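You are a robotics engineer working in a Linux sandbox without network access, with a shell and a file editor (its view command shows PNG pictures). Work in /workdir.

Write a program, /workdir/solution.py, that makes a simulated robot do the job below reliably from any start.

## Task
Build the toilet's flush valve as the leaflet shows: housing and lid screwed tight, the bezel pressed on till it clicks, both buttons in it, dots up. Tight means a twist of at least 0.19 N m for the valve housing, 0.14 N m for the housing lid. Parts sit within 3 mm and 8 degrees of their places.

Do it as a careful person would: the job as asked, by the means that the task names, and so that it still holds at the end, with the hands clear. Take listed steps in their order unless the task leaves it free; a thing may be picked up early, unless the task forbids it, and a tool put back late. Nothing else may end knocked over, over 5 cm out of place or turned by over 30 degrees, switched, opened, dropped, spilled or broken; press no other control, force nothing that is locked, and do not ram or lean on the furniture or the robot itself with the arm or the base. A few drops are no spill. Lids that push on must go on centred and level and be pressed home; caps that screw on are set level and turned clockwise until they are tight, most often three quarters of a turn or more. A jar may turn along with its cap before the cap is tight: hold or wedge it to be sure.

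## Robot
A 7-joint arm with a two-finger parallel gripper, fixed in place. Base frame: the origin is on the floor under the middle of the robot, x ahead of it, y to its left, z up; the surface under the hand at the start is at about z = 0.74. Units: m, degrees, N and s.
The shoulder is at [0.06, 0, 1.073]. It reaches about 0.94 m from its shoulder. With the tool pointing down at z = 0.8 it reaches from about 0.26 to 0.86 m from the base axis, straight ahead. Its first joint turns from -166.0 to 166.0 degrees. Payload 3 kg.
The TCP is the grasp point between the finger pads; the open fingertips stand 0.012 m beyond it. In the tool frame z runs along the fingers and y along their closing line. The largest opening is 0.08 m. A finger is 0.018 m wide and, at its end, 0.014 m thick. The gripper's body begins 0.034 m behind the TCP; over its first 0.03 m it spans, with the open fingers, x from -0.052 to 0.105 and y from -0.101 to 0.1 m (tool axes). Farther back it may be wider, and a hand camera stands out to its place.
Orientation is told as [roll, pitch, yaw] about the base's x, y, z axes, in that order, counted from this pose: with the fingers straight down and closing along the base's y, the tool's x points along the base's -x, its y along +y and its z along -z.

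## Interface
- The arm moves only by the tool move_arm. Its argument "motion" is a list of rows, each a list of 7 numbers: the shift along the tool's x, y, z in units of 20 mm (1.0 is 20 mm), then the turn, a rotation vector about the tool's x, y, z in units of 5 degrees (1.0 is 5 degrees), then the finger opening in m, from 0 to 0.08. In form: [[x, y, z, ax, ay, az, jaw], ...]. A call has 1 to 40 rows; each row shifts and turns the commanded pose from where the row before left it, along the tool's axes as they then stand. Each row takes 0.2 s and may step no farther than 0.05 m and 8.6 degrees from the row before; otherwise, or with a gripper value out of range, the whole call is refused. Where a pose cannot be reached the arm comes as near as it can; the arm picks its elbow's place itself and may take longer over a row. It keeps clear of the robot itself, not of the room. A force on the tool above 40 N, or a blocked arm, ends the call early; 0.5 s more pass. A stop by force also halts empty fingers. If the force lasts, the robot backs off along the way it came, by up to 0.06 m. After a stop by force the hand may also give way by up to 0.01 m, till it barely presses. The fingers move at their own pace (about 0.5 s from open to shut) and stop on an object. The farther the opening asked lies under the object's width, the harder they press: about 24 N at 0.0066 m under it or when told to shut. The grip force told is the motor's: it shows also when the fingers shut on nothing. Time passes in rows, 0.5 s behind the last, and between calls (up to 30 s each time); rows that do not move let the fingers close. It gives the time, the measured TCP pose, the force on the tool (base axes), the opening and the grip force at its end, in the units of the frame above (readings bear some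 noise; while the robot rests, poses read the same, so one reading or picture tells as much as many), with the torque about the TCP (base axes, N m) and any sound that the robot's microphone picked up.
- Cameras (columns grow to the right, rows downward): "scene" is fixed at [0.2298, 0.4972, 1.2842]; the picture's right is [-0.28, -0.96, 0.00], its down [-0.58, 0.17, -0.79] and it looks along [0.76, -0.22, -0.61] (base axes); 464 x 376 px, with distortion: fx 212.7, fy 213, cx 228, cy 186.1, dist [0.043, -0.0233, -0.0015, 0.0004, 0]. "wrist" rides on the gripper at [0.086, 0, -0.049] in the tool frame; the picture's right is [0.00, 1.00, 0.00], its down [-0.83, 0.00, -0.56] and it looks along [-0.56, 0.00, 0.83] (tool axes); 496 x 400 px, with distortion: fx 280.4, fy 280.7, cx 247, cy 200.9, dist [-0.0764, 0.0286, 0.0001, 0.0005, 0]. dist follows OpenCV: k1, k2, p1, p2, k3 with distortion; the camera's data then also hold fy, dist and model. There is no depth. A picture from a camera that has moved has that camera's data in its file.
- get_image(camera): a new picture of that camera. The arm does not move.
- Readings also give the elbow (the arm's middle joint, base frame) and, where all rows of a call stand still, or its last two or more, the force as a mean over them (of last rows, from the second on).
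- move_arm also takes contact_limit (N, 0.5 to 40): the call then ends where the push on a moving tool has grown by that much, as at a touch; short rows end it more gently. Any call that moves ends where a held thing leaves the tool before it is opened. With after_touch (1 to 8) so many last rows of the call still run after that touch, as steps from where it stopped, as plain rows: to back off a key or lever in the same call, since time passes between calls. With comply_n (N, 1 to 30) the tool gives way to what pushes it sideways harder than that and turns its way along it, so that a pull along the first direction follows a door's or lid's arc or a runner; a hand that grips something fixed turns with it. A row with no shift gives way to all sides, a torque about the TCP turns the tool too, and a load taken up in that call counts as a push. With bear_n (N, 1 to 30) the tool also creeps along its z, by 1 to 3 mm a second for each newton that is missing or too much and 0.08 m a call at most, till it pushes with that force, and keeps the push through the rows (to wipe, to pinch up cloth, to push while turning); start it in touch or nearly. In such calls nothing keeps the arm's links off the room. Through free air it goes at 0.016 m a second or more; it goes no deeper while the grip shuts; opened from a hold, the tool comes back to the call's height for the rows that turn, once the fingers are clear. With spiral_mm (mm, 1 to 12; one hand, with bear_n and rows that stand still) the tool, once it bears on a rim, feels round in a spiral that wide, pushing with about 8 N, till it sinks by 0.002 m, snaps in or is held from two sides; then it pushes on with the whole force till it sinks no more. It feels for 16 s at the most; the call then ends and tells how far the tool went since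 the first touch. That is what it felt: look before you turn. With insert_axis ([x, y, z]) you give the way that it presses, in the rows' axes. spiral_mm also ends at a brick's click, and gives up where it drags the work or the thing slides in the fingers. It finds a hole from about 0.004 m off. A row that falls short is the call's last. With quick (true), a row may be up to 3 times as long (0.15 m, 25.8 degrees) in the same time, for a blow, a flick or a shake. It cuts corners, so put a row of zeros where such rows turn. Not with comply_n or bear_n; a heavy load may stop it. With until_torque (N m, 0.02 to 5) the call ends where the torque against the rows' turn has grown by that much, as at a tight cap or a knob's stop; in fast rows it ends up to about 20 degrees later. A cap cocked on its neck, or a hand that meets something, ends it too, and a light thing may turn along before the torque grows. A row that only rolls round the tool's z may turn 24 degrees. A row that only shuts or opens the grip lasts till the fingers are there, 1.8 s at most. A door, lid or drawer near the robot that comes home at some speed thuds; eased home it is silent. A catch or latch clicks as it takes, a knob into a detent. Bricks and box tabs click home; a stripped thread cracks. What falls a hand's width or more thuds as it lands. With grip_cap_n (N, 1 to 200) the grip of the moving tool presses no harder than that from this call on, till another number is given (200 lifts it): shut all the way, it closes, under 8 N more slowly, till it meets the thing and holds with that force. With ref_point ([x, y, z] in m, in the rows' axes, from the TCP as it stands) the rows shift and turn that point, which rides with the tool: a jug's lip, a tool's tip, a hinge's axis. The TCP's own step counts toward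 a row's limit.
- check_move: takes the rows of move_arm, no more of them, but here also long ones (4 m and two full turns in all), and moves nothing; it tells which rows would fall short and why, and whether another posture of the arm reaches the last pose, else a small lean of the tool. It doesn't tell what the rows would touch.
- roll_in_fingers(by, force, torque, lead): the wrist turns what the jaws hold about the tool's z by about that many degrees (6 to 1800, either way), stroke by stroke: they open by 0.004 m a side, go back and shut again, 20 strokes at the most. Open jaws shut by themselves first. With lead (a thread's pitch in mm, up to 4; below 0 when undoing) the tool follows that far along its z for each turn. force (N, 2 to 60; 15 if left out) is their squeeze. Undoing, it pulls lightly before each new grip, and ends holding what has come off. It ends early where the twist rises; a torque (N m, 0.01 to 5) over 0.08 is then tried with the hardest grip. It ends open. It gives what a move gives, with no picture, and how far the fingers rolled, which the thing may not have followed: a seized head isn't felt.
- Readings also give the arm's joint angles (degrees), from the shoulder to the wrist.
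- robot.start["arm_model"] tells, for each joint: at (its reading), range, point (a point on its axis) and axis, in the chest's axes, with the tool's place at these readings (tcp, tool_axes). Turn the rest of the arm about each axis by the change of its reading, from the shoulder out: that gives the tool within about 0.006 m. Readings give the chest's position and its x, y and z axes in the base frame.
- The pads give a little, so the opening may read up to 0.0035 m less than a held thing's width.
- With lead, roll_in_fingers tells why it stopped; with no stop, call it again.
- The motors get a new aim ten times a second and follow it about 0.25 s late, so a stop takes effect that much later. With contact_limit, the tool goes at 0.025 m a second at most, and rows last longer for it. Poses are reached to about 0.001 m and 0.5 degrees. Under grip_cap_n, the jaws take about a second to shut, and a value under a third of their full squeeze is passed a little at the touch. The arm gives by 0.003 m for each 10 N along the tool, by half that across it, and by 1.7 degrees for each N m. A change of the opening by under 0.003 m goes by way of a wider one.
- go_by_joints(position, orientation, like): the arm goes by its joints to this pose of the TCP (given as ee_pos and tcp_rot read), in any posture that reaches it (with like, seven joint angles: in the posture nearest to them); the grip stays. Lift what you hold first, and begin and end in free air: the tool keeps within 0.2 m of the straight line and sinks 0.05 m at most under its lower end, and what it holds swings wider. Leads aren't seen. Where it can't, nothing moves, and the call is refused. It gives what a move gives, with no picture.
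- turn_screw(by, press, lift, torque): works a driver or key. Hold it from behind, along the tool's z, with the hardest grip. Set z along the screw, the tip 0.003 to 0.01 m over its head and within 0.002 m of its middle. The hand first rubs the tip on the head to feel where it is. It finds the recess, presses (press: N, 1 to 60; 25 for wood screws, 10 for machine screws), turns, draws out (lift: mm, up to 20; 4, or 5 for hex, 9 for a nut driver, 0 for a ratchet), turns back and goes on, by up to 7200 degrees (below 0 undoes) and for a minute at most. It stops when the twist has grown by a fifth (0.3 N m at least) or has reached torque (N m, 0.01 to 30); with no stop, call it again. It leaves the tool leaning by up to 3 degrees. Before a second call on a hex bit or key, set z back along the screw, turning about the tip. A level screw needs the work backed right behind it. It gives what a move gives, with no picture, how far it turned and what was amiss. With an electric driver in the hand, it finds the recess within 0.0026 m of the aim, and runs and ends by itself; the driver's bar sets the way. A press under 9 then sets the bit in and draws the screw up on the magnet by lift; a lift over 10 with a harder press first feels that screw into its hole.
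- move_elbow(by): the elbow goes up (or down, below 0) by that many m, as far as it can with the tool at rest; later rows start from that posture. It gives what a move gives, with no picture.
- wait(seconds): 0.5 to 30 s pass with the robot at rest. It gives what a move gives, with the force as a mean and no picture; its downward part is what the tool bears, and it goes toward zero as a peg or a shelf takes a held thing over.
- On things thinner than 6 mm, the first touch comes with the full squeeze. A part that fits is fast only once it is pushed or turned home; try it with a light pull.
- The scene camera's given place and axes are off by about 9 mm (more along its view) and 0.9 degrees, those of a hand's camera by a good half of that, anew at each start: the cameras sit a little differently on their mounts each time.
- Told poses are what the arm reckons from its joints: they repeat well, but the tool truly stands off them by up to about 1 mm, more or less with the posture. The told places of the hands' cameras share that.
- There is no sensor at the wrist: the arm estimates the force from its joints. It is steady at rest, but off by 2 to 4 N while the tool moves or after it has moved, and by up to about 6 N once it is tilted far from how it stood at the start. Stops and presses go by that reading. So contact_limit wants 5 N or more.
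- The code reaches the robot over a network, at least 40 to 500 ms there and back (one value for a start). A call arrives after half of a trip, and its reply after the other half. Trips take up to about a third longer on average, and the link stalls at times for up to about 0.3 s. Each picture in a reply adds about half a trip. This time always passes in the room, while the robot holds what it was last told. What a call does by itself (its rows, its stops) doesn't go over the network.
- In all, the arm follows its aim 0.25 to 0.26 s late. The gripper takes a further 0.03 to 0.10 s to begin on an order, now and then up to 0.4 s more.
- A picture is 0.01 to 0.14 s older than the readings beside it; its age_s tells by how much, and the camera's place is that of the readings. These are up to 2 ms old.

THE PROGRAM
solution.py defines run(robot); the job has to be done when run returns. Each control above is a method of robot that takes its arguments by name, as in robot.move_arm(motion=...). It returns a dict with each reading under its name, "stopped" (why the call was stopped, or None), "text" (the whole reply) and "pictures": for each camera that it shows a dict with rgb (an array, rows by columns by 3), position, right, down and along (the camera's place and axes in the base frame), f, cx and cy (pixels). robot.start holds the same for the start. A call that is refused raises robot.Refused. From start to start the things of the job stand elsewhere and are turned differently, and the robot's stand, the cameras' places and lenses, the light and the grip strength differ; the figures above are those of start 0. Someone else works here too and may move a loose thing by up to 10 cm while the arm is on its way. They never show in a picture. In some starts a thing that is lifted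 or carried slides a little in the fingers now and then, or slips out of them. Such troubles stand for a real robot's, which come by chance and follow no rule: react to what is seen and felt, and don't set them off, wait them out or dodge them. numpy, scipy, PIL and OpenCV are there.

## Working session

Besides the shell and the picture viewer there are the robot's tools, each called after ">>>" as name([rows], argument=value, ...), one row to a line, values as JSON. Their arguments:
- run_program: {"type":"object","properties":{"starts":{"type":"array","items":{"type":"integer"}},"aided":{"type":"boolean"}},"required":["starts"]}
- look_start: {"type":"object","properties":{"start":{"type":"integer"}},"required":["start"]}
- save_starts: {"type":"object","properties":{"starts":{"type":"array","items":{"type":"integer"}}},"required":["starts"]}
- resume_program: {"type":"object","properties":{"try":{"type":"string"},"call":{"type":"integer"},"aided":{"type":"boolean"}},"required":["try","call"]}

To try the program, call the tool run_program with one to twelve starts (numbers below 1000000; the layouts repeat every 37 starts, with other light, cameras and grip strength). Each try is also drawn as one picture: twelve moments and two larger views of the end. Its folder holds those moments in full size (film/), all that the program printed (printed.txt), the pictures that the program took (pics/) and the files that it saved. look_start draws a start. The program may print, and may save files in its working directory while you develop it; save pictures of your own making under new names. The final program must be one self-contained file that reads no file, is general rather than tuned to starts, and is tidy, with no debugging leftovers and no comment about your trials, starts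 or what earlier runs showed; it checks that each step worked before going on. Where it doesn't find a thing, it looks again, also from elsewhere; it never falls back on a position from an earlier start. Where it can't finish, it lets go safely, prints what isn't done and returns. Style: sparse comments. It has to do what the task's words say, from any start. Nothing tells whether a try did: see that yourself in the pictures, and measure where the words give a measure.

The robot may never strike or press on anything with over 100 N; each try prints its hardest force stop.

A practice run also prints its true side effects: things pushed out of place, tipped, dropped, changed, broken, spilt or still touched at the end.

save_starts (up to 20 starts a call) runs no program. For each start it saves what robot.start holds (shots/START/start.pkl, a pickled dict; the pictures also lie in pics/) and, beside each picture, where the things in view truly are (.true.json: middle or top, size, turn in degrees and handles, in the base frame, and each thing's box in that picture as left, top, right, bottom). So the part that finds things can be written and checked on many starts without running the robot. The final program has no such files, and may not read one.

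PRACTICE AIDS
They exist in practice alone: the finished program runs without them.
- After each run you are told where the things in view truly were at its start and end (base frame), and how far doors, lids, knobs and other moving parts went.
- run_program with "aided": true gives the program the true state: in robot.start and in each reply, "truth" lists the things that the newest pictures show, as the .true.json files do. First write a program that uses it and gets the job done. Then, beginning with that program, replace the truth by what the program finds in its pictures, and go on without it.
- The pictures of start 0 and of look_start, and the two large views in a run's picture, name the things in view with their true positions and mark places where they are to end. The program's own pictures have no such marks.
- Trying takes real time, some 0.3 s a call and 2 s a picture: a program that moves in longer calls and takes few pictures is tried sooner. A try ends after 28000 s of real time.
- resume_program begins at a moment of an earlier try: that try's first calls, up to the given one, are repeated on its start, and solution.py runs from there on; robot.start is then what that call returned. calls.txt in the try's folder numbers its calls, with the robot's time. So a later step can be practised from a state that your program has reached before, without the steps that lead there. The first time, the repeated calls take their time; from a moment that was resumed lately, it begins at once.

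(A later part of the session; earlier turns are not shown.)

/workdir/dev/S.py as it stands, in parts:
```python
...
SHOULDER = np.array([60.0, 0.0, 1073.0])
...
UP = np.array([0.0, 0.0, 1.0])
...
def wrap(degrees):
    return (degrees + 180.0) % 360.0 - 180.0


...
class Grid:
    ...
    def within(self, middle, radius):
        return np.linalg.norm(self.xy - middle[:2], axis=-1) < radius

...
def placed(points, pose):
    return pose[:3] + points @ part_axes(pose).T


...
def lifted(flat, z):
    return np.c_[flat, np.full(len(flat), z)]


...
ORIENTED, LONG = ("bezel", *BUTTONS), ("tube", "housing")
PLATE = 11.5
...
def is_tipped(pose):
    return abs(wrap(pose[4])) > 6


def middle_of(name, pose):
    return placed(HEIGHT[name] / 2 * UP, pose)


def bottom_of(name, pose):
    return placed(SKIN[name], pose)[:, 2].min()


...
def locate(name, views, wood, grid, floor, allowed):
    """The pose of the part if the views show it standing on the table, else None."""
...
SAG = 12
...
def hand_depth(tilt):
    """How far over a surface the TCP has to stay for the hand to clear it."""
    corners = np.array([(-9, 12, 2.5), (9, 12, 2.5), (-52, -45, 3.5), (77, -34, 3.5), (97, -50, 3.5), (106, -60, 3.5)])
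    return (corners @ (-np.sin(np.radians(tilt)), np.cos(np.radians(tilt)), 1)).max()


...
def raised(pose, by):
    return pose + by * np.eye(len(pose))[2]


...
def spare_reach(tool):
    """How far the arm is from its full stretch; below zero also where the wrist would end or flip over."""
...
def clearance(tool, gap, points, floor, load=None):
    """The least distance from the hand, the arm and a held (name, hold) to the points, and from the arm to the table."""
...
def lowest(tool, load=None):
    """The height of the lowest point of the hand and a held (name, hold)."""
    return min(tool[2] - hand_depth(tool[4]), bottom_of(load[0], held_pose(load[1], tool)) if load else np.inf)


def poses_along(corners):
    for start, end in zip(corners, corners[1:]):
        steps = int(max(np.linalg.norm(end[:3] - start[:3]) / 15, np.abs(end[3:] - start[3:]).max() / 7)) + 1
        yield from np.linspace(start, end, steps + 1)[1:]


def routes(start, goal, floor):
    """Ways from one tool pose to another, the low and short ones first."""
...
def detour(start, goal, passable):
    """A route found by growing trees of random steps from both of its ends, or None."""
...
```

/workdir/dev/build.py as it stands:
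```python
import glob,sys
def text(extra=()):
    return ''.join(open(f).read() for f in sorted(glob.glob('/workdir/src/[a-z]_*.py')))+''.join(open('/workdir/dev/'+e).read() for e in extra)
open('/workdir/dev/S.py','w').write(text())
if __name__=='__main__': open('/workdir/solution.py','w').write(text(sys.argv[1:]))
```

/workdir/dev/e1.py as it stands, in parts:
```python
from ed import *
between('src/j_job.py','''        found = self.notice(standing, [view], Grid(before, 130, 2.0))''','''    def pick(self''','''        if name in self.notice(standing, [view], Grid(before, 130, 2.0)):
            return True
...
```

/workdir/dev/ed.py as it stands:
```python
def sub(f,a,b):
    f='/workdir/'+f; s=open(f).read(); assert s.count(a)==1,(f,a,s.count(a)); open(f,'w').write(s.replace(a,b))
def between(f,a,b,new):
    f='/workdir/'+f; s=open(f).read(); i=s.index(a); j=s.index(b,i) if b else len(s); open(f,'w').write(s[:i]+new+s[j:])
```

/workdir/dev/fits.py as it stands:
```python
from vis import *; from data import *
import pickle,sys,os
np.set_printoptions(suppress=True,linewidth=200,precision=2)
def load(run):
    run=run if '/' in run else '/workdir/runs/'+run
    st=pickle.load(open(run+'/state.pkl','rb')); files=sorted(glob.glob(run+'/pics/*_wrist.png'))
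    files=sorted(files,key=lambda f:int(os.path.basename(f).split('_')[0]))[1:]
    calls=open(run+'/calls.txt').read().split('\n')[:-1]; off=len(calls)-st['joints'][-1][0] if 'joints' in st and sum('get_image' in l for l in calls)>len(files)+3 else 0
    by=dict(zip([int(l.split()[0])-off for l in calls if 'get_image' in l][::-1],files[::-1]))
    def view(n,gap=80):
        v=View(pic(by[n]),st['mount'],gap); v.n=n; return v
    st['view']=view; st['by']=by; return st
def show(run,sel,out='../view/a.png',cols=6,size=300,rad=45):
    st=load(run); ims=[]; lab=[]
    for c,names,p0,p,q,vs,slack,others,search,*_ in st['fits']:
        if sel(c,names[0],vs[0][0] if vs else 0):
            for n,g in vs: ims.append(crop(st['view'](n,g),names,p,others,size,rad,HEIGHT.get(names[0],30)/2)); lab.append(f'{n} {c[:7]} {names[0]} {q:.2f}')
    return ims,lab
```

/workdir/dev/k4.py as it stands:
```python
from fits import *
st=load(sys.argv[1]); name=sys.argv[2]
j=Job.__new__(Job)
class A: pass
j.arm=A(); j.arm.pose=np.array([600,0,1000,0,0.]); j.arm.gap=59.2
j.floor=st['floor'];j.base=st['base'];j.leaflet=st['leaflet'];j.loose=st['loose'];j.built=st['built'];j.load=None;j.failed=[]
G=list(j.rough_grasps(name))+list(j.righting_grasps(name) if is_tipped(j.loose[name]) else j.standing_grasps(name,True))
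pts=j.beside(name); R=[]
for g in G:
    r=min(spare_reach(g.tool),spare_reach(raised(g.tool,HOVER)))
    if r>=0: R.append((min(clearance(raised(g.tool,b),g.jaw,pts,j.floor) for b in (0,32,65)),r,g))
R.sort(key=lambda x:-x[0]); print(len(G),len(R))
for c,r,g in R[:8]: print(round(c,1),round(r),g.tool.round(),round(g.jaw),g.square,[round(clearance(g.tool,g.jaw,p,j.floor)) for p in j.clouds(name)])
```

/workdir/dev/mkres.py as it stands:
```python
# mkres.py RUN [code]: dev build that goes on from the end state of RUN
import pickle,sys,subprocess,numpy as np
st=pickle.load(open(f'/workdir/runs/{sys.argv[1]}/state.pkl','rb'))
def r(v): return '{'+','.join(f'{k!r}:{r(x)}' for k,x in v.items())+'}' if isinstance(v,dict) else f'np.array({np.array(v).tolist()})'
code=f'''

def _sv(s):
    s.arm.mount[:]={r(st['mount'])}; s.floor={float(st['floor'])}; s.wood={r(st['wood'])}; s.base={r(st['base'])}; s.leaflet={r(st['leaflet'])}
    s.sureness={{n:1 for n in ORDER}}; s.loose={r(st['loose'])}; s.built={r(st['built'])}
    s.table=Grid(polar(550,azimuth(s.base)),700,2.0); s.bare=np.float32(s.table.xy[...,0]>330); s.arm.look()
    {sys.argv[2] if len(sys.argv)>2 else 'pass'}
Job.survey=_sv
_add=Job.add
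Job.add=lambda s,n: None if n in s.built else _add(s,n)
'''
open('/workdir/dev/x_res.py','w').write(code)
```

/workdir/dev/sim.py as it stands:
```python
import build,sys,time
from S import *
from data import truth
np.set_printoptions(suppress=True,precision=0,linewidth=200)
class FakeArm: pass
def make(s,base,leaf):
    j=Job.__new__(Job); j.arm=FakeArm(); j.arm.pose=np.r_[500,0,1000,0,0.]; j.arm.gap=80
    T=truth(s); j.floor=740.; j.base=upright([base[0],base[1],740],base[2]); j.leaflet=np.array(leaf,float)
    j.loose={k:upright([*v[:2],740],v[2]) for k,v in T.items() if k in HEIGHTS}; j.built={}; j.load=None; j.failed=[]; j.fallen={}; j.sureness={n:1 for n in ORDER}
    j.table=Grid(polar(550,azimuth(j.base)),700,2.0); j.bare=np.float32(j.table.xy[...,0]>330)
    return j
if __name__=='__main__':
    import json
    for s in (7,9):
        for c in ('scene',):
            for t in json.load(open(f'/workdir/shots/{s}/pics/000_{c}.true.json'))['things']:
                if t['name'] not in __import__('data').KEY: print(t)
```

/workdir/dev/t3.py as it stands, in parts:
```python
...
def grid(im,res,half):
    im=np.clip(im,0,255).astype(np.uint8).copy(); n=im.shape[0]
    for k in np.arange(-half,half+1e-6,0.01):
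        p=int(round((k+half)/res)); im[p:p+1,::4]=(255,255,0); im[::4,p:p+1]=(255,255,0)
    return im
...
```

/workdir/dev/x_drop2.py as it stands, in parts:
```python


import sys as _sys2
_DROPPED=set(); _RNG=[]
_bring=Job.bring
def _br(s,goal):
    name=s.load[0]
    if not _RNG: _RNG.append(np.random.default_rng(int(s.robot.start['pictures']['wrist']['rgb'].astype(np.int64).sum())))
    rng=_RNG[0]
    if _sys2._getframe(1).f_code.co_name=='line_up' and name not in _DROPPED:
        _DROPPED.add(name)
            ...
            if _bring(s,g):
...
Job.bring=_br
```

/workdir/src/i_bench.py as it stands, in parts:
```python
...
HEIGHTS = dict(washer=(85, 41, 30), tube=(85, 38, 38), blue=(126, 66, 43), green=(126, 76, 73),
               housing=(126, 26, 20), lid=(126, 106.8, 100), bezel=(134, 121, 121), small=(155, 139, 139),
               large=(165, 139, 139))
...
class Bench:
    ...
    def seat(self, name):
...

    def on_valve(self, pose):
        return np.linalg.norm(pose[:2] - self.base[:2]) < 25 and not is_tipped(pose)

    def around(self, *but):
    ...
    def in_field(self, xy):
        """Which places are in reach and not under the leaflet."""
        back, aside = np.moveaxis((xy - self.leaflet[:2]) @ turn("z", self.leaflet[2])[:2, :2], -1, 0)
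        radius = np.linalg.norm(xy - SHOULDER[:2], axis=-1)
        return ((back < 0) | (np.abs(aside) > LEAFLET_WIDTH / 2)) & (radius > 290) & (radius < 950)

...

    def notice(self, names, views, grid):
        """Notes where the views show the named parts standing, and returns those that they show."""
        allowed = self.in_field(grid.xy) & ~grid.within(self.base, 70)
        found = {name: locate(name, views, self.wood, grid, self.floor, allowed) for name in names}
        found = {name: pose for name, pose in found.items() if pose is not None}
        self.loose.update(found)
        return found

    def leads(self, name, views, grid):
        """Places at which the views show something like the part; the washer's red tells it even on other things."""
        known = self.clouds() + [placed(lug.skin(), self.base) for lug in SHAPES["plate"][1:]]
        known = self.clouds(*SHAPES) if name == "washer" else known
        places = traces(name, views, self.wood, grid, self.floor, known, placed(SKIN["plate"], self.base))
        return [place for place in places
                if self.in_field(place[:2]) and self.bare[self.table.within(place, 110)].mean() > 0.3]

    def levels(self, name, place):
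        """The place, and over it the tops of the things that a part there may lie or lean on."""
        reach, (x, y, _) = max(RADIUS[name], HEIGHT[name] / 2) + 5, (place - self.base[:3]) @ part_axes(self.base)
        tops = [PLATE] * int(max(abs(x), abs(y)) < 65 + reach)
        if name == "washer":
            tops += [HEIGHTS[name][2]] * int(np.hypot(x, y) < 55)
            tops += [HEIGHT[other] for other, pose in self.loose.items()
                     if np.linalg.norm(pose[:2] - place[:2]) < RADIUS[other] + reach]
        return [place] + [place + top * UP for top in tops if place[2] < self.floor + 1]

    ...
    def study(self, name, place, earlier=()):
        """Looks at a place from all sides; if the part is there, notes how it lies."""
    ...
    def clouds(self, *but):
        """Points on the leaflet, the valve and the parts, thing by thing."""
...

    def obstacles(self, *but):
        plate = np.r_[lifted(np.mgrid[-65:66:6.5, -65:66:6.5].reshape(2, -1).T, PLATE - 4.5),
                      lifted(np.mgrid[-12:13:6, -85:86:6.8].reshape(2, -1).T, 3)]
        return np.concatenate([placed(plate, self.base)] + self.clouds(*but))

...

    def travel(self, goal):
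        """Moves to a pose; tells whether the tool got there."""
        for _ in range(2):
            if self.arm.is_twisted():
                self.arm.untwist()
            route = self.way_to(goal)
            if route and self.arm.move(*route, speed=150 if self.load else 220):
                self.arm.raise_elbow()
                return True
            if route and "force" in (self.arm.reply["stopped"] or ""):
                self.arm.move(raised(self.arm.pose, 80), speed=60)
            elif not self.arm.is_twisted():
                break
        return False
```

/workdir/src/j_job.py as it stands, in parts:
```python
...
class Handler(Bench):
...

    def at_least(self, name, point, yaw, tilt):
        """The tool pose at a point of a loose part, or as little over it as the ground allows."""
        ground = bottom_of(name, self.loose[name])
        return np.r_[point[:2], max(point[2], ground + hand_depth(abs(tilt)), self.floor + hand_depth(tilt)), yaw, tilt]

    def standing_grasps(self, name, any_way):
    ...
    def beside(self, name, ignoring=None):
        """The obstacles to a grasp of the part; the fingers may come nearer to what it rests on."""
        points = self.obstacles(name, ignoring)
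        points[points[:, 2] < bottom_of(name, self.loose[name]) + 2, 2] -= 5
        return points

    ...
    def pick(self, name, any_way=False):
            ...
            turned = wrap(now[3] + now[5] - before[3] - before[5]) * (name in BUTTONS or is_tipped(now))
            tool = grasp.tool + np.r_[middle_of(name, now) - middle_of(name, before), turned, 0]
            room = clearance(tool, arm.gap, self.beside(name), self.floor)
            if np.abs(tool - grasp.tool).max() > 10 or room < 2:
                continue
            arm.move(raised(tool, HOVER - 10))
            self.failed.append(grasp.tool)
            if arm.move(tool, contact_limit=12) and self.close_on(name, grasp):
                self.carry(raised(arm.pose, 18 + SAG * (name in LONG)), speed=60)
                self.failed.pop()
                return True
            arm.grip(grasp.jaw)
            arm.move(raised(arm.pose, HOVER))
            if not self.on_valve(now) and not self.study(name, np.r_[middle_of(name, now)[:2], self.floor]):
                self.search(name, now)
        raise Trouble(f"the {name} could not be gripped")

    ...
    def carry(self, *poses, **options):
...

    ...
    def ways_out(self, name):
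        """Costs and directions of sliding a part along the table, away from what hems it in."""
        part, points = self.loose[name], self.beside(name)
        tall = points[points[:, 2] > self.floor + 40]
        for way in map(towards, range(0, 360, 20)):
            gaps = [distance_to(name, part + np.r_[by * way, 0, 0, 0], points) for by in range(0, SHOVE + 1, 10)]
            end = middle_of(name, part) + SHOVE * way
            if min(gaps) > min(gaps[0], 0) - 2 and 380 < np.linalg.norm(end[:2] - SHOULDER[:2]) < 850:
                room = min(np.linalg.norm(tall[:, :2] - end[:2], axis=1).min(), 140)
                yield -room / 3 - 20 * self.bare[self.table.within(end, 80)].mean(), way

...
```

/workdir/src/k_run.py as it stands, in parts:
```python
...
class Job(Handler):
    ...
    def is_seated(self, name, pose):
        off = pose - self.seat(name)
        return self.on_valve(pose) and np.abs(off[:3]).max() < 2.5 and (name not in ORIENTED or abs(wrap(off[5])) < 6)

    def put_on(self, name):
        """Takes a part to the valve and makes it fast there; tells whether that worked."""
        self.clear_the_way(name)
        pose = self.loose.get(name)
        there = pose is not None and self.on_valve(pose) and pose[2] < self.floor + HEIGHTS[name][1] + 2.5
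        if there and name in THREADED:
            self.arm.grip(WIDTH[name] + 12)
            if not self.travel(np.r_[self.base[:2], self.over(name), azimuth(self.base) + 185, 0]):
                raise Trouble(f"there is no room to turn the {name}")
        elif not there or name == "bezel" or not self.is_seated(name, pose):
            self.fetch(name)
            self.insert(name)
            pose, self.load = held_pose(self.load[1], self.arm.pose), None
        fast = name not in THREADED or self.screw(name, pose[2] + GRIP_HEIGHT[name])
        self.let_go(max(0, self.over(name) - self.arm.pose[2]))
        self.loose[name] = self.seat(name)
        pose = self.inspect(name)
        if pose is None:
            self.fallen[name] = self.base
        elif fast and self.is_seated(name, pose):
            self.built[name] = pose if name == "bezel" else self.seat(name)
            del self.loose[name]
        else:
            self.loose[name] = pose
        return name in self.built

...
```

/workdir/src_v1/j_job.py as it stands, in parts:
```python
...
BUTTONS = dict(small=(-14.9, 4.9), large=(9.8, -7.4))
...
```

View /workdir/runs/031_start57/film.png

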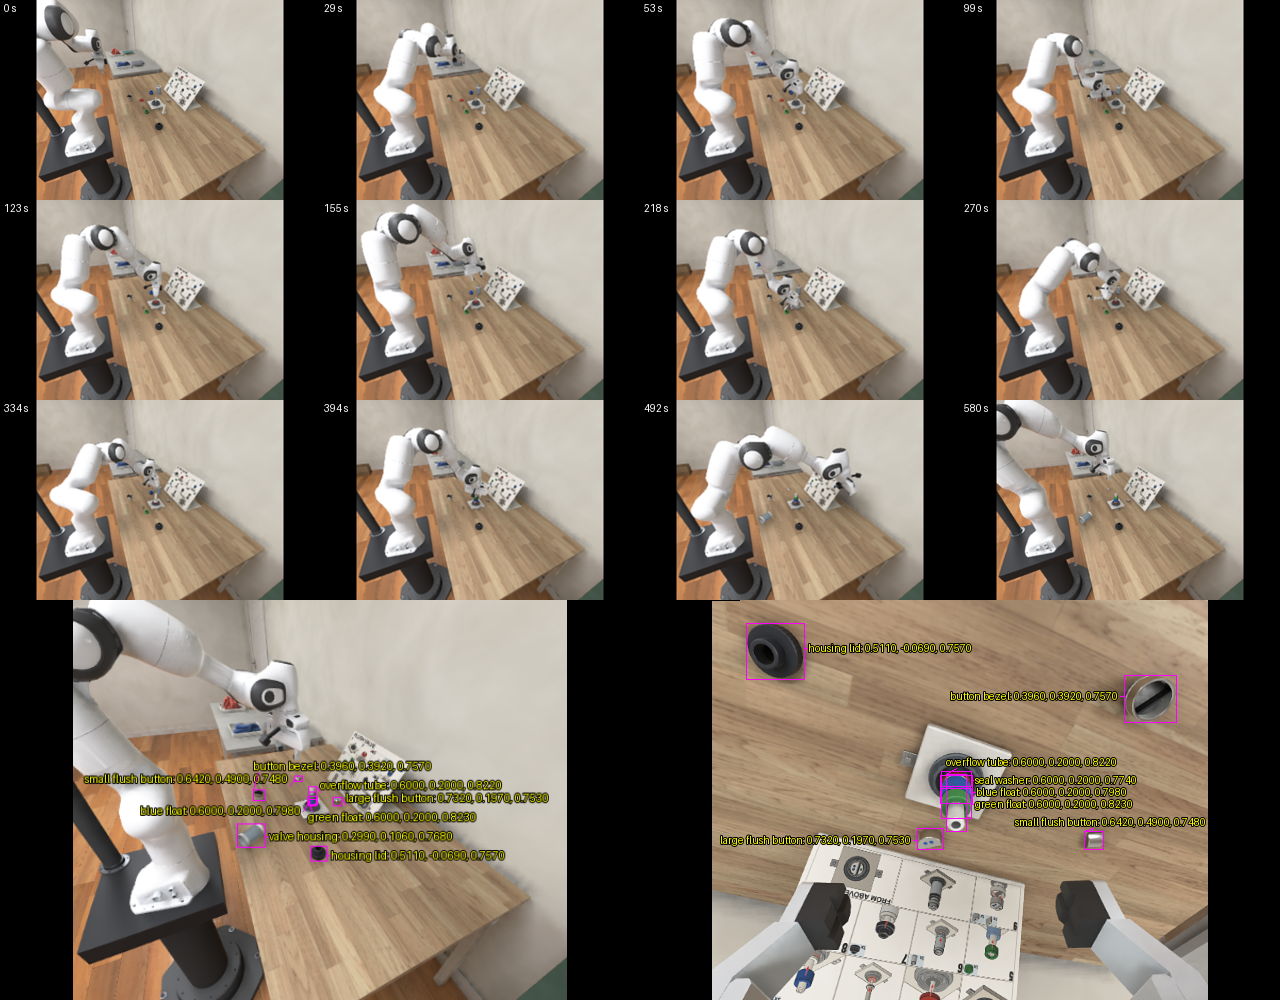

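```bash
cd /workdir/dev; python3 - <<'E'
from ed import *
sub('src/i_bench.py',"(radius > 290)","(radius > 210)")
sub('src/i_bench.py','''        reach, (x, y, _) = max(''','''        if place[2] > self.floor + 1:
            return [np.r_[place[:2], self.seat(name)[2]], place]
        reach, (x, y, _) = max(''')
sub('src/i_bench.py',"[place + top * UP for top in tops if place[2] < self.floor + 1]","[place + top * UP for top in tops]")
sub('src/i_bench.py','''"""The place, and over it the tops of the things that a part there may lie or lean on."""''','''"""The place at each of the heights on which a part there may lie or lean, the lowest first."""''')
sub('src/j_job.py','''        points = self.obstacles(name, ignoring)
        points[points[:, 2] < bottom_of(name, self.loose[name]) + 2, 2] -= 5
''','''        part, points = self.loose[name], self.obstacles(name, ignoring)
        sunk = 18 if name in BUTTONS and self.on_valve(part) else 2
        points[points[:, 2] < bottom_of(name, part) + sunk, 2] -= 5
''')
sub('src/j_job.py',"""            if min(gaps) > min(gaps[0], 0) - 2 and 380 < np.linalg.norm(end[:2] - SHOULDER[:2]) < 850:
""","""            before, after = (abs(np.linalg.norm(point[:2] - SHOULDER[:2]) - 610) for point in (part, end))
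            if min(gaps) > min(gaps[0], 0) - 2 and after < max(230, before - 20):
""")
E
grep -n "small" ../runs/031_start57/log.txt | grep -v fit@ | head -12 | cut -c1-150; awk '/> pick small/,/> pick tube|> pick washer|> pick blue|> pick green|> pick housing/' ../runs/031_start57/log.txt | head -32 | cut -c1-170; python3 mkres.py 031_start57 "s.fallen['housing']=np.array([550,185,740.])"; python3 build.py x_log.py x_res.py; sed -n '273,278p' ../runs/031_start57/calls.txt;  sed -n '484,489p' ../runs/031_start58/calls.txt
```

```text
17:    noticed washer[496.2 318.4   0. ] tube[620.4  68.    0. ] blue[632.2 399.4   0. ] green[482.  125.8   0. ] housing[706.9 373.1   0. ] lid[510.8
96:    noticed blue[632.3 399.4   0. ] green[480.8 122.6   0. ] housing[706.8 372.8   0. ] lid[511.  -67.5   0. ] bezel[395.5 393.9 241.8] small[475. 
123:    noticed green[480.6 122.5   0. ] small[474.6 192.  180.5]
149:    noticed bezel[395.9 393.5 240.1] small[475.2 193.  183.2]
273 425.4 s move_arm
274 427.2 s move_arm
275 429.5 s move_arm
276 430.3 s move_arm
277 430.4 s get_image
278 433.9 s move_arm
484 765.6 s move_arm
485 767.2 s move_arm
486 770.8 s move_arm
487 771.6 s move_arm
488 771.7 s get_image
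489 775.2 s move_arm
```

>>> resume_program(try="031_start57", call=274)

```text
start 57: the program ran to its end; ended at 1444 s after 523 calls; force stops 1, the hardest at 40 N; side effects: none; picture: runs/032_start57/film.png
truly, at the start (base frame, m): seal washer middle [0.496, 0.318, 0.744], turned 1.0 degrees; overflow tube middle [0.62, 0.067, 0.784], turned -9.0 degrees; blue float middle [0.632, 0.398, 0.755], turned 87.0 degrees; green float middle [0.482, 0.125, 0.75], turned -143.0 degrees; large flush button middle [0.732, 0.197, 0.753], turned -145.0 degrees; small flush button middle [0.475, 0.191, 0.753], turned -179.0 degrees; valve housing middle [0.707, 0.372, 0.786], turned -79.0 degrees; housing lid middle [0.511, -0.069, 0.757], turned -28.0 degrees; button bezel middle [0.396, 0.392, 0.757], turned -120.0 degrees
truly, at the end (base frame, m): seal washer middle [0.6, 0.2, 0.774], turned -5.0 degrees; blue float middle [0.6, 0.2, 0.798], turned 87.0 degrees; green float middle [0.6, 0.2, 0.823], turned -142.0 degrees; large flush button middle [0.6, 0.19, 0.892], turned -89.0 degrees; small flush button middle [0.6, 0.215, 0.892], turned -89.0 degrees; valve housing middle [0.6, 0.2, 0.806], turned 102.0 degrees; housing lid middle [0.6, 0.2, 0.857], turned -85.0 degrees; button bezel middle [0.6, 0.2, 0.878], turned -89.0 degrees
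The valve is built.
```

```bash
cd /workdir/dev; n=$(grep -n "passed its limit" ../runs/032_start57/log.txt | cut -d: -f1); sed -n "$((n-14)),$((n+14))p" ../runs/032_start57/log.txt | sed 's/the commanded.*//' | cut -c1-200; python3 mkres.py 031_start58 "s.fallen['small']=np.array([588,108,740.])"; python3 build.py x_log.py x_res.py
```

```text
> pick lid 
    grasp 12 [511. -68. 755. -39.   0.] True [ 0.  0. 39.]
  #180 t=770 stay {'grip_cap_n': 200} [599.7 200.7 901.5] [ 0.  0. 18.] F [ 2. -0.  0.] Tz 0.09 gap 75.2 0.0 
  #181 t=773 mv11  [510.6 -68.5 820.1] [  0.   0. -39.] F [-0. -0.  0.] Tz 0.05 gap 75.2 0.0 
    noticed lid[510.9 -67.8   0. ]
  #184 t=776 mv1  [510.5 -68.  810.6] [ -0.   0. -38.] F [ 0.  1. -1.] Tz 0.06 gap 75.2 0.1 
  #185 t=779 mv2 {'contact_limit': 12} [510.5 -68.3 755.7] [ -0.   0. -38.] F [-0.  1.  0.] Tz 0.15 gap 75.2 0.0 
    fit@close_on #187 ['lid'] d [ 0.08  0.02 -0.    0.   -0.    0.  ] q=0.45
  #188 t=781 mv1 {'contact_limit': 12} [510.4 -68.2 755.8] [ -0.   0. -38.] F [-0.  1.  1.] Tz 0.12 gap 75.2 0.0 
  #189 t=782 stay {'grip_cap_n': 200} [510.4 -68.3 755.8] [ -0.   0. -38.] F [-0.  1.  1.] Tz 0.1 gap 57.2 28.3 
    fit@close_on #191 ['lid'] d [ 0.09 -0.02 -0.05 -0.   -0.   -0.  ] q=0.40
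    fit@close_on #191 ['lid'] d [ 0.09 -0.02 -0.05 -0.   -0.   -0.  ] q=0.40
  #192 t=784 mv2  [510.7 -68.2 774. ] [ -0.  -0. -38.] F [1. 1. 1.] Tz -0.06 gap 57.2 28.2 
> insert lid 
  #193 t=787 mv16  [576.3 113.8 780.4] [ -2.   2. -45.] F [ 2. -3. -0.] Tz -0.21 gap 57.2 27.3 stopped in row 10: the force on the tool passed its limit at 40 N (the readings are from after the stop);
  #194 t=789 mv7  [575.6 114.4 860.2] [ -0.   2. -44.] F [-0. -2. -0.] Tz 0.08 gap 57.2 28.1 
  #195 t=791 mv6  [598.5 201.7 904. ] [  0.   0. -39.] F [-0. -2.  0.] Tz 0.09 gap 57.2 27.8 
    fit@look_at_hold #197 ['lid'] d [ 0.03  0.02  0.   -0.   -0.02 -0.  ] q=0.41
    fit@slid #197 ['lid'] d [ 0.17 -0.11 -0.04  0.   -0.43  0.  ] q=0.42
    fit@slid #197 ['lid'] d [ 0.28 -0.24  1.9   0.   -0.76  0.  ] q=0.42
    fit@line_up #197 ['base'] d [ 0.57 -0.24  0.   -0.   -0.   -0.  ] q=0.45
  #198 t=793 mv2  [599.5 200.4 892. ] [ -0.  -0. -39.] F [-0. -2. -1.] Tz 0.18 gap 57.2 27.4 
    fit@look_at_hold #200 ['lid'] d [ 0.01  0.04  0.02 -0.   -0.02 -0.  ] q=0.37
    fit@slid #200 ['lid'] d [ 0.09  0.    0.05 -0.   -0.37  0.  ] q=0.38
    fit@slid #200 ['lid'] d [ 0.28 -0.22  1.92 -0.   -0.89  0.  ] q=0.39
    fit@line_up #200 ['base'] d [ 0.59 -0.14  0.   -0.   -0.   -0.  ] q=0.43
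  #201 t=795 mv1  [599.5 200.4 891.9] [ -0.  -0. -39.] F [-1. -2.  0.] Tz 0.12 gap 57.2 27.8 
  #202 t=797 mv6 {'contact_limit': 12} [599.7 200.5 863. ] [ -0.  -0. -39.] F [-2. -1.  9.] Tz 0.23 gap 57.2 28.4 
> screw lid 
```

>>> resume_program(try="031_start58", call=485)

```text
start 58: the program ran to its end; ended at 987 s after 106 calls; force stops 0; side effects: none; picture: runs/033_start58/film.png
truly, at the start (base frame, m): seal washer middle [0.457, 0.251, 0.744], turned -12.0 degrees; overflow tube middle [0.48, 0.16, 0.784], turned -164.0 degrees; blue float middle [0.601, 0.291, 0.755], turned -149.0 degrees; green float middle [0.685, -0.262, 0.75], turned 2.0 degrees; large flush button middle [0.599, -0.074, 0.753], turned -160.0 degrees; small flush button middle [0.765, 0.081, 0.753], turned -19.0 degrees; valve housing middle [0.7, 0.32, 0.786], turned -175.0 degrees; housing lid middle [0.694, -0.109, 0.757], turned -49.0 degrees; button bezel middle [0.719, 0.428, 0.757], turned -129.0 degrees
truly, at the end (base frame, m): seal washer middle [0.6, 0.1, 0.774], turned -13.0 degrees; blue float middle [0.6, 0.1, 0.798], turned 17.0 degrees; green float middle [0.6, 0.1, 0.823], turned 0.0 degrees; large flush button middle [0.599, -0.074, 0.753], turned -160.0 degrees; small flush button middle [0.602, 0.093, 0.892], turned 83.0 degrees; valve housing middle [0.6, 0.1, 0.806], turned 3.0 degrees; housing lid middle [0.6, 0.1, 0.857], turned -46.0 degrees; button bezel middle [0.6, 0.1, 0.878], turned -89.0 degrees
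#105 the small is out of reach
#105 the small is out of reach
#105 the small is out of reach
#105 the small is out of reach
#105 the small is out of reach
#105 the small is out of reach
#105 the small is out of reach
#105 the small is out of reach
#105 the small is out of reach
Stopped: the small is out of reach. Not fitted: small, large.
```

```bash
cd /workdir/dev; grep -n "noticed\|studied\|^> set_down\|^> shove\|^> pick\|grasp" ../runs/032_start57/log.txt | cut -c1-150 | head -44; grep -v "^  #" ../runs/033_start58/log.txt | cut -c1-150 | head -36 | tail -16; python3 k4.py 033_start58 small
```

```text
8:    noticed lid[511.  -67.5   0. ] bezel[395.7 394.  241.1] large[732.1 198.8 215. ]
10:    noticed
30:    noticed lid[510.6 -67.6   0. ] bezel[395.6 392.7 247.2] large[732.3 198.5 214.7]
32:    noticed
47:    noticed lid[510.8 -67.7   0. ] bezel[395.9 393.2 240.1] large[731.8 198.3 215.2]
49:    noticed
60:    studied housing True (array([299.3, 106.6, 768.6]), array([29., 90.,  0.])) truth []
62:    grasp 0 [511. -68. 755.  21.   0.] True [  0.   0. -21.]
63:    grasp 0 [396. 393. 772.  79.   0.] True [  0.   0. 161.]
64:    grasp 0 [470. 193. 770.   3.   0.] True [  0.   0. 180.]
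65:    grasp 7 [738. 203. 770.  35.   0.] True [  0.   0. 180.]
66:> pick housing 
67:> pick housing {'any_way': True}
68:    grasp 5 [329. 123. 769.  29.  35.] True [0. 0. 0.]
71:    noticed
82:> set_down 
83:    grasp 0 [463.  80. 821.  41.   0.] True [ 0.  0. 50.]
95:> pick housing 
96:    grasp 0 [463.  80. 821.  41.   0.] True [ 0.  0. 50.]
102:    noticed bezel[501.2 -59.5 106.7] housing[463.4  80.4   0. ]
169:    grasp 0 [501. -60. 772.  22.   0.] True [ 0.  0. 84.]
170:    grasp 0 [470. 193. 770.   3.   0.] True [  0.   0. 180.]
171:    grasp 7 [738. 203. 770.  35.   0.] True [  0.   0. 180.]
172:> pick lid 
173:    grasp 12 [511. -68. 755. -39.   0.] True [ 0.  0. 39.]
176:    noticed lid[510.9 -67.8   0. ]
246:    grasp 0 [470. 193. 770.   3.   0.] True [  0.   0. 180.]
247:    grasp 7 [738. 203. 770.  35.   0.] True [  0.   0. 180.]
248:> pick bezel 
249:    grasp 0 [501. -60. 772.  22.   0.] True [ 0.  0. 84.]
252:    noticed
258:    noticed
260:    noticed
271:    studied bezel False  truth []
285:    noticed large[732.3 198.4 215.1]
287:    noticed bezel[395.9 393.  241. ]
300:    studied bezel True (array([395.6, 393.4, 757.7]), array([  0.,   0., 240.])) truth []
301:    grasp 0 [396. 393. 772.  80.   0.] True [  0.   0. 161.]
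304:    noticed bezel[395.9 393.  239.9]
335:    grasp 8 [738. 203. 770.  35.   0.] True [  0.   0. 180.]
336:> pick small 
337:    grasp 0 [470. 193. 770.   3.   0.] True [  0.   0. 180.]
340:    noticed
346:    noticed large[732.  198.3 214.2]
> study small 
    made out q=0.52 [602.  93. 893.] [264. 179.  -0.]
    studied small True (array([602.2,  92.6, 892.8]), array([264., 179.,  -0.])) truth []
> put_on small 
    grasp 0 [607. -71. 770.  20.   0.] True [  0.   0. 180.]
> pick small 
> pick small {'any_way': True}
> shove small 
!! trouble the small is out of reach
> tidy_up 
> put_on small 
    grasp 0 [607. -71. 770.  20.   0.] True [  0.   0. 180.]
> pick small 
> pick small {'any_way': True}
> shove small 
!! trouble the small is out of reach
539 465
0.0 245 [602.  93. 894. -96.   0.] 51 False [198, 59, 174, 103, 20, 68, 48, 29, 10, 0]
0.0 244 [602.  93. 900. -96.   0.] 51 False [200, 65, 178, 109, 25, 74, 54, 35, 15, 0]
0.0 243 [602.  93. 906. -96.   0.] 51 False [203, 70, 182, 115, 30, 80, 60, 41, 21, 0]
0.0 240 [602.  93. 896. -96.  15.] 51 False [196, 60, 176, 103, 22, 68, 48, 29, 12, 0]
0.0 240 [602.  93. 902. -96.  15.] 51 False [198, 66, 181, 109, 27, 74, 54, 35, 17, 0]
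0.0 242 [602.  93. 897. -96.  30.] 51 False [193, 59, 159, 102, 21, 67, 48, 29, 12, 0]
0.0 242 [602.  93. 903. -96.  30.] 51 False [195, 65, 165, 108, 26, 73, 54, 35, 16, 0]
0.0 247 [602.  93. 897. -96.  45.] 51 False [188, 59, 144, 102, 20, 67, 47, 28, 11, 0]
```

```bash
cd /workdir/dev; python3 - <<'E'
from ed import *
between('src/i_bench.py',"    def notice(self, names, views, grid):","    def leads(",'''    def notice(self, names, views, grid):
        """Notes where the views show the named parts standing, and returns those that they show."""
        field, found = self.in_field(grid.xy) & ~grid.within(self.base, 70), {}
        for name in names:
            allowed = field & grid.within(self.loose[name], 130) if name in self.loose else field
            pose = locate(name, views, self.wood, grid, self.floor, allowed)
            if pose is not None:
                found[name] = pose
        for name in [name for name in found if name in self.loose]:
            others = [pose for other, pose in {**self.loose, **found}.items() if other != name]
            moved, *apart = (np.linalg.norm(pose[:2] - found[name][:2]) for pose in [self.loose[name]] + others)
            if moved > 8 and min(apart, default=np.inf) < 30:
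                del found[name]
        self.loose.update(found)
        return found

''')
between('src/i_bench.py',"    def obstacles(self, *but):","    def travel(",'''    def plate_points(self):
        """Points a little under the surface of the plate and its lugs, so that the fingers may come close."""
        return placed(np.r_[lifted(np.mgrid[-65:66:6.5, -65:66:6.5].reshape(2, -1).T, PLATE - 4.5),
                            lifted(np.mgrid[-12:13:6, -85:86:6.8].reshape(2, -1).T, 3)], self.base)

    def obstacles(self, *but):
        return np.concatenate([self.plate_points()] + self.clouds(*but))

    def way_to(self, goal):
        """A route that keeps clear of each thing known, or at least as clear as its ends are; else None."""
        arm, groups = self.arm, {}

        def room(pose, points):
            return clearance(pose, arm.gap, points, self.floor, self.load)

        def passable(corners):
            return all(spare_reach(pose) > reach and lowest(pose, self.load) > level
                       and all(room(pose, points) > margin for margin, points in groups.items())
                       for pose in poses_along(corners))

        if room(goal, self.obstacles()) <= 0 or spare_reach(goal) <= 0:
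            return None
        for points in [self.plate_points()] + self.clouds():
            margin = min(15, room(arm.pose, points) - 1, room(goal, points) - 1)
            groups[margin] = np.r_[groups.get(margin, points[:0]), points]
        reach = min(0, spare_reach(arm.pose) - 1)
        level = min(self.floor + 10, lowest(arm.pose, self.load) - 1, lowest(goal, self.load) - 1)
        plain = (route for route in routes(arm.pose, goal, self.floor) if passable([arm.pose] + route))
        return next(plain, None) or detour(arm.pose, goal, passable)

''')
sub('src/i_bench.py','''    def on_valve(self, pose):
        return np.linalg.norm(pose[:2] - self.base[:2]) < 25 and not is_tipped(pose)
''','''    def on_valve(self, pose):
        return np.linalg.norm(pose[:2] - self.base[:2]) < 28
''')
sub('src/k_run.py',"return self.on_valve(pose) and np.abs(off[:3]).max() < 2.5 and (name not in ORIENTED or abs(wrap(off[5])) < 6)",
 "return not is_tipped(pose) and np.abs(off[:3]).max() < 2.5 and (name not in ORIENTED or abs(wrap(off[5])) < 6)")
sub('src/k_run.py',"""        pose = self.loose.get(name)
        there = pose is not None and self.on_valve(pose) and pose[2] < self.floor + HEIGHTS[name][1] + 2.5
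""","""        pose = self.loose.get(name)
        there = pose is not None and self.on_valve(pose) and not is_tipped(pose)
        there = there and pose[2] < self.floor + HEIGHTS[name][1] + 2.5
""")
sub('src/j_job.py','''    def at_least(self, name, point, yaw, tilt):
        """The tool pose at a point of a loose part, or as little over it as the ground allows."""
        ground = bottom_of(name, self.loose[name])
        return np.r_[point[:2], max(point[2], ground + hand_depth(abs(tilt)), self.floor + hand_depth(tilt)), yaw, tilt]
''','''    def ground(self, name):
        """The height of what a loose part rests on, or of the bezel's rim if it sits within that."""
        part, rim = self.loose[name], self.floor + HEIGHTS["small"][0] - 1.5
        return max(bottom_of(name, part), rim if name in BUTTONS and self.on_valve(part) else 0)

    def at_least(self, name, point, yaw, tilt):
        """The tool pose at a point of a loose part, or as little over it as the ground allows."""
        z = max(point[2], self.ground(name) + hand_depth(abs(tilt)), self.floor + hand_depth(tilt))
        return np.r_[point[:2], z, yaw, tilt]
''')
sub('src/j_job.py','''        part, points = self.loose[name], self.obstacles(name, ignoring)
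        sunk = 18 if name in BUTTONS and self.on_valve(part) else 2
        points[points[:, 2] < bottom_of(name, part) + sunk, 2] -= 5
''','''        points = self.obstacles(name, ignoring)
        points[points[:, 2] < self.ground(name) + 3, 2] -= 5
''')
sub('src/j_job.py',"""                self.carry(raised(arm.pose, 18 + SAG * (name in LONG)), speed=60)
""","""                free = self.floor + HEIGHTS[name][0] + 10 - bottom_of(name, now) if self.on_valve(now) else 0
                self.carry(raised(arm.pose, max(free, 18 + SAG * (name in LONG))), speed=60)
""")
sub('src/j_job.py',"""            if not self.on_valve(now) and not self.study(name, np.r_[middle_of(name, now)[:2], self.floor]):
""","""            if self.on_valve(now) and not is_tipped(now):
                continue
            if not self.study(name, np.r_[middle_of(name, now)[:2], self.floor]):
""")
E
grep -n "on_valve" ../src/*.py | cut -c1-140; python3 build.py x_log.py x_res.py; python3 k4.py 033_start58 small | head -3
```

```text
../src/i_bench.py:27:    def on_valve(self, pose):
../src/j_job.py:33:        return max(bottom_of(name, part), rim if name in BUTTONS and self.on_valve(part) else 0)
../src/j_job.py:155:                free = self.floor + HEIGHTS[name][0] + 10 - bottom_of(name, now) if self.on_valve(now) else 0
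../src/j_job.py:161:            if self.on_valve(now) and not is_tipped(now):
../src/k_run.py:90:        there = pose is not None and self.on_valve(pose) and not is_tipped(pose)
13 10
6.7 241 [603.  98. 911.  84. -15.] 53 True [202, 74, 153, 118, 34, 83, 63, 44, 24, 2]
6.5 244 [603.  98. 912. -96.  35.] 53 True [198, 73, 170, 117, 33, 83, 63, 44, 24, 2]
```

>>> resume_program(try="031_start58", call=485)

```text
start 58: the program ran to its end; ended at 1225 s after 274 calls; force stops 0; side effects: none; picture: runs/034_start58/film.png
truly, at the start (base frame, m): seal washer middle [0.457, 0.251, 0.744], turned -12.0 degrees; overflow tube middle [0.48, 0.16, 0.784], turned -164.0 degrees; blue float middle [0.601, 0.291, 0.755], turned -149.0 degrees; green float middle [0.685, -0.262, 0.75], turned 2.0 degrees; large flush button middle [0.599, -0.074, 0.753], turned -160.0 degrees; small flush button middle [0.765, 0.081, 0.753], turned -19.0 degrees; valve housing middle [0.7, 0.32, 0.786], turned -175.0 degrees; housing lid middle [0.694, -0.109, 0.757], turned -49.0 degrees; button bezel middle [0.719, 0.428, 0.757], turned -129.0 degrees
truly, at the end (base frame, m): seal washer middle [0.6, 0.1, 0.774], turned -13.0 degrees; blue float middle [0.6, 0.1, 0.798], turned 17.0 degrees; green float middle [0.6, 0.1, 0.823], turned 0.0 degrees; large flush button middle [0.6, 0.09, 0.892], turned -89.0 degrees; small flush button middle [0.6, 0.116, 0.892], turned -90.0 degrees; valve housing middle [0.6, 0.1, 0.806], turned 3.0 degrees; housing lid middle [0.6, 0.1, 0.857], turned -46.0 degrees; button bezel middle [0.6, 0.1, 0.878], turned -89.0 degrees
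The valve is built.
```

```bash
cd /workdir/dev; python3 build.py x_log.py x_drop2.py; export OMP_NUM_THREADS=1; nohup sh -c "python3 kin.py - 0 1 > /tmp/k0.txt 2>&1; python3 kin.py jmd 3 5 > /tmp/k1.txt 2>&1" >/dev/null 2>&1 &
cat > /workdir/dev/end.py <<'E'
# end.py "0NN_*": one line per run
import glob,sys,re
for d in sorted(glob.glob(f'/workdir/runs/{sys.argv[1]}')):
    L=open(d+'/log.txt').read()
    print(d.split('/')[-1],'drops',L.count('** dropped'),'slips',L.count('slipped out')-L.count('** dropped'),'shoves',L.count('> shove'),'stops',L.count('passed its limit'),'searches',L.count('> search'),[l[11:50] for l in L.split('\n') if l.startswith('!!') and 'slipped' not in l][:3], 'TB' if 'Traceback' in L else '')
E
```

```text
(no output)
```

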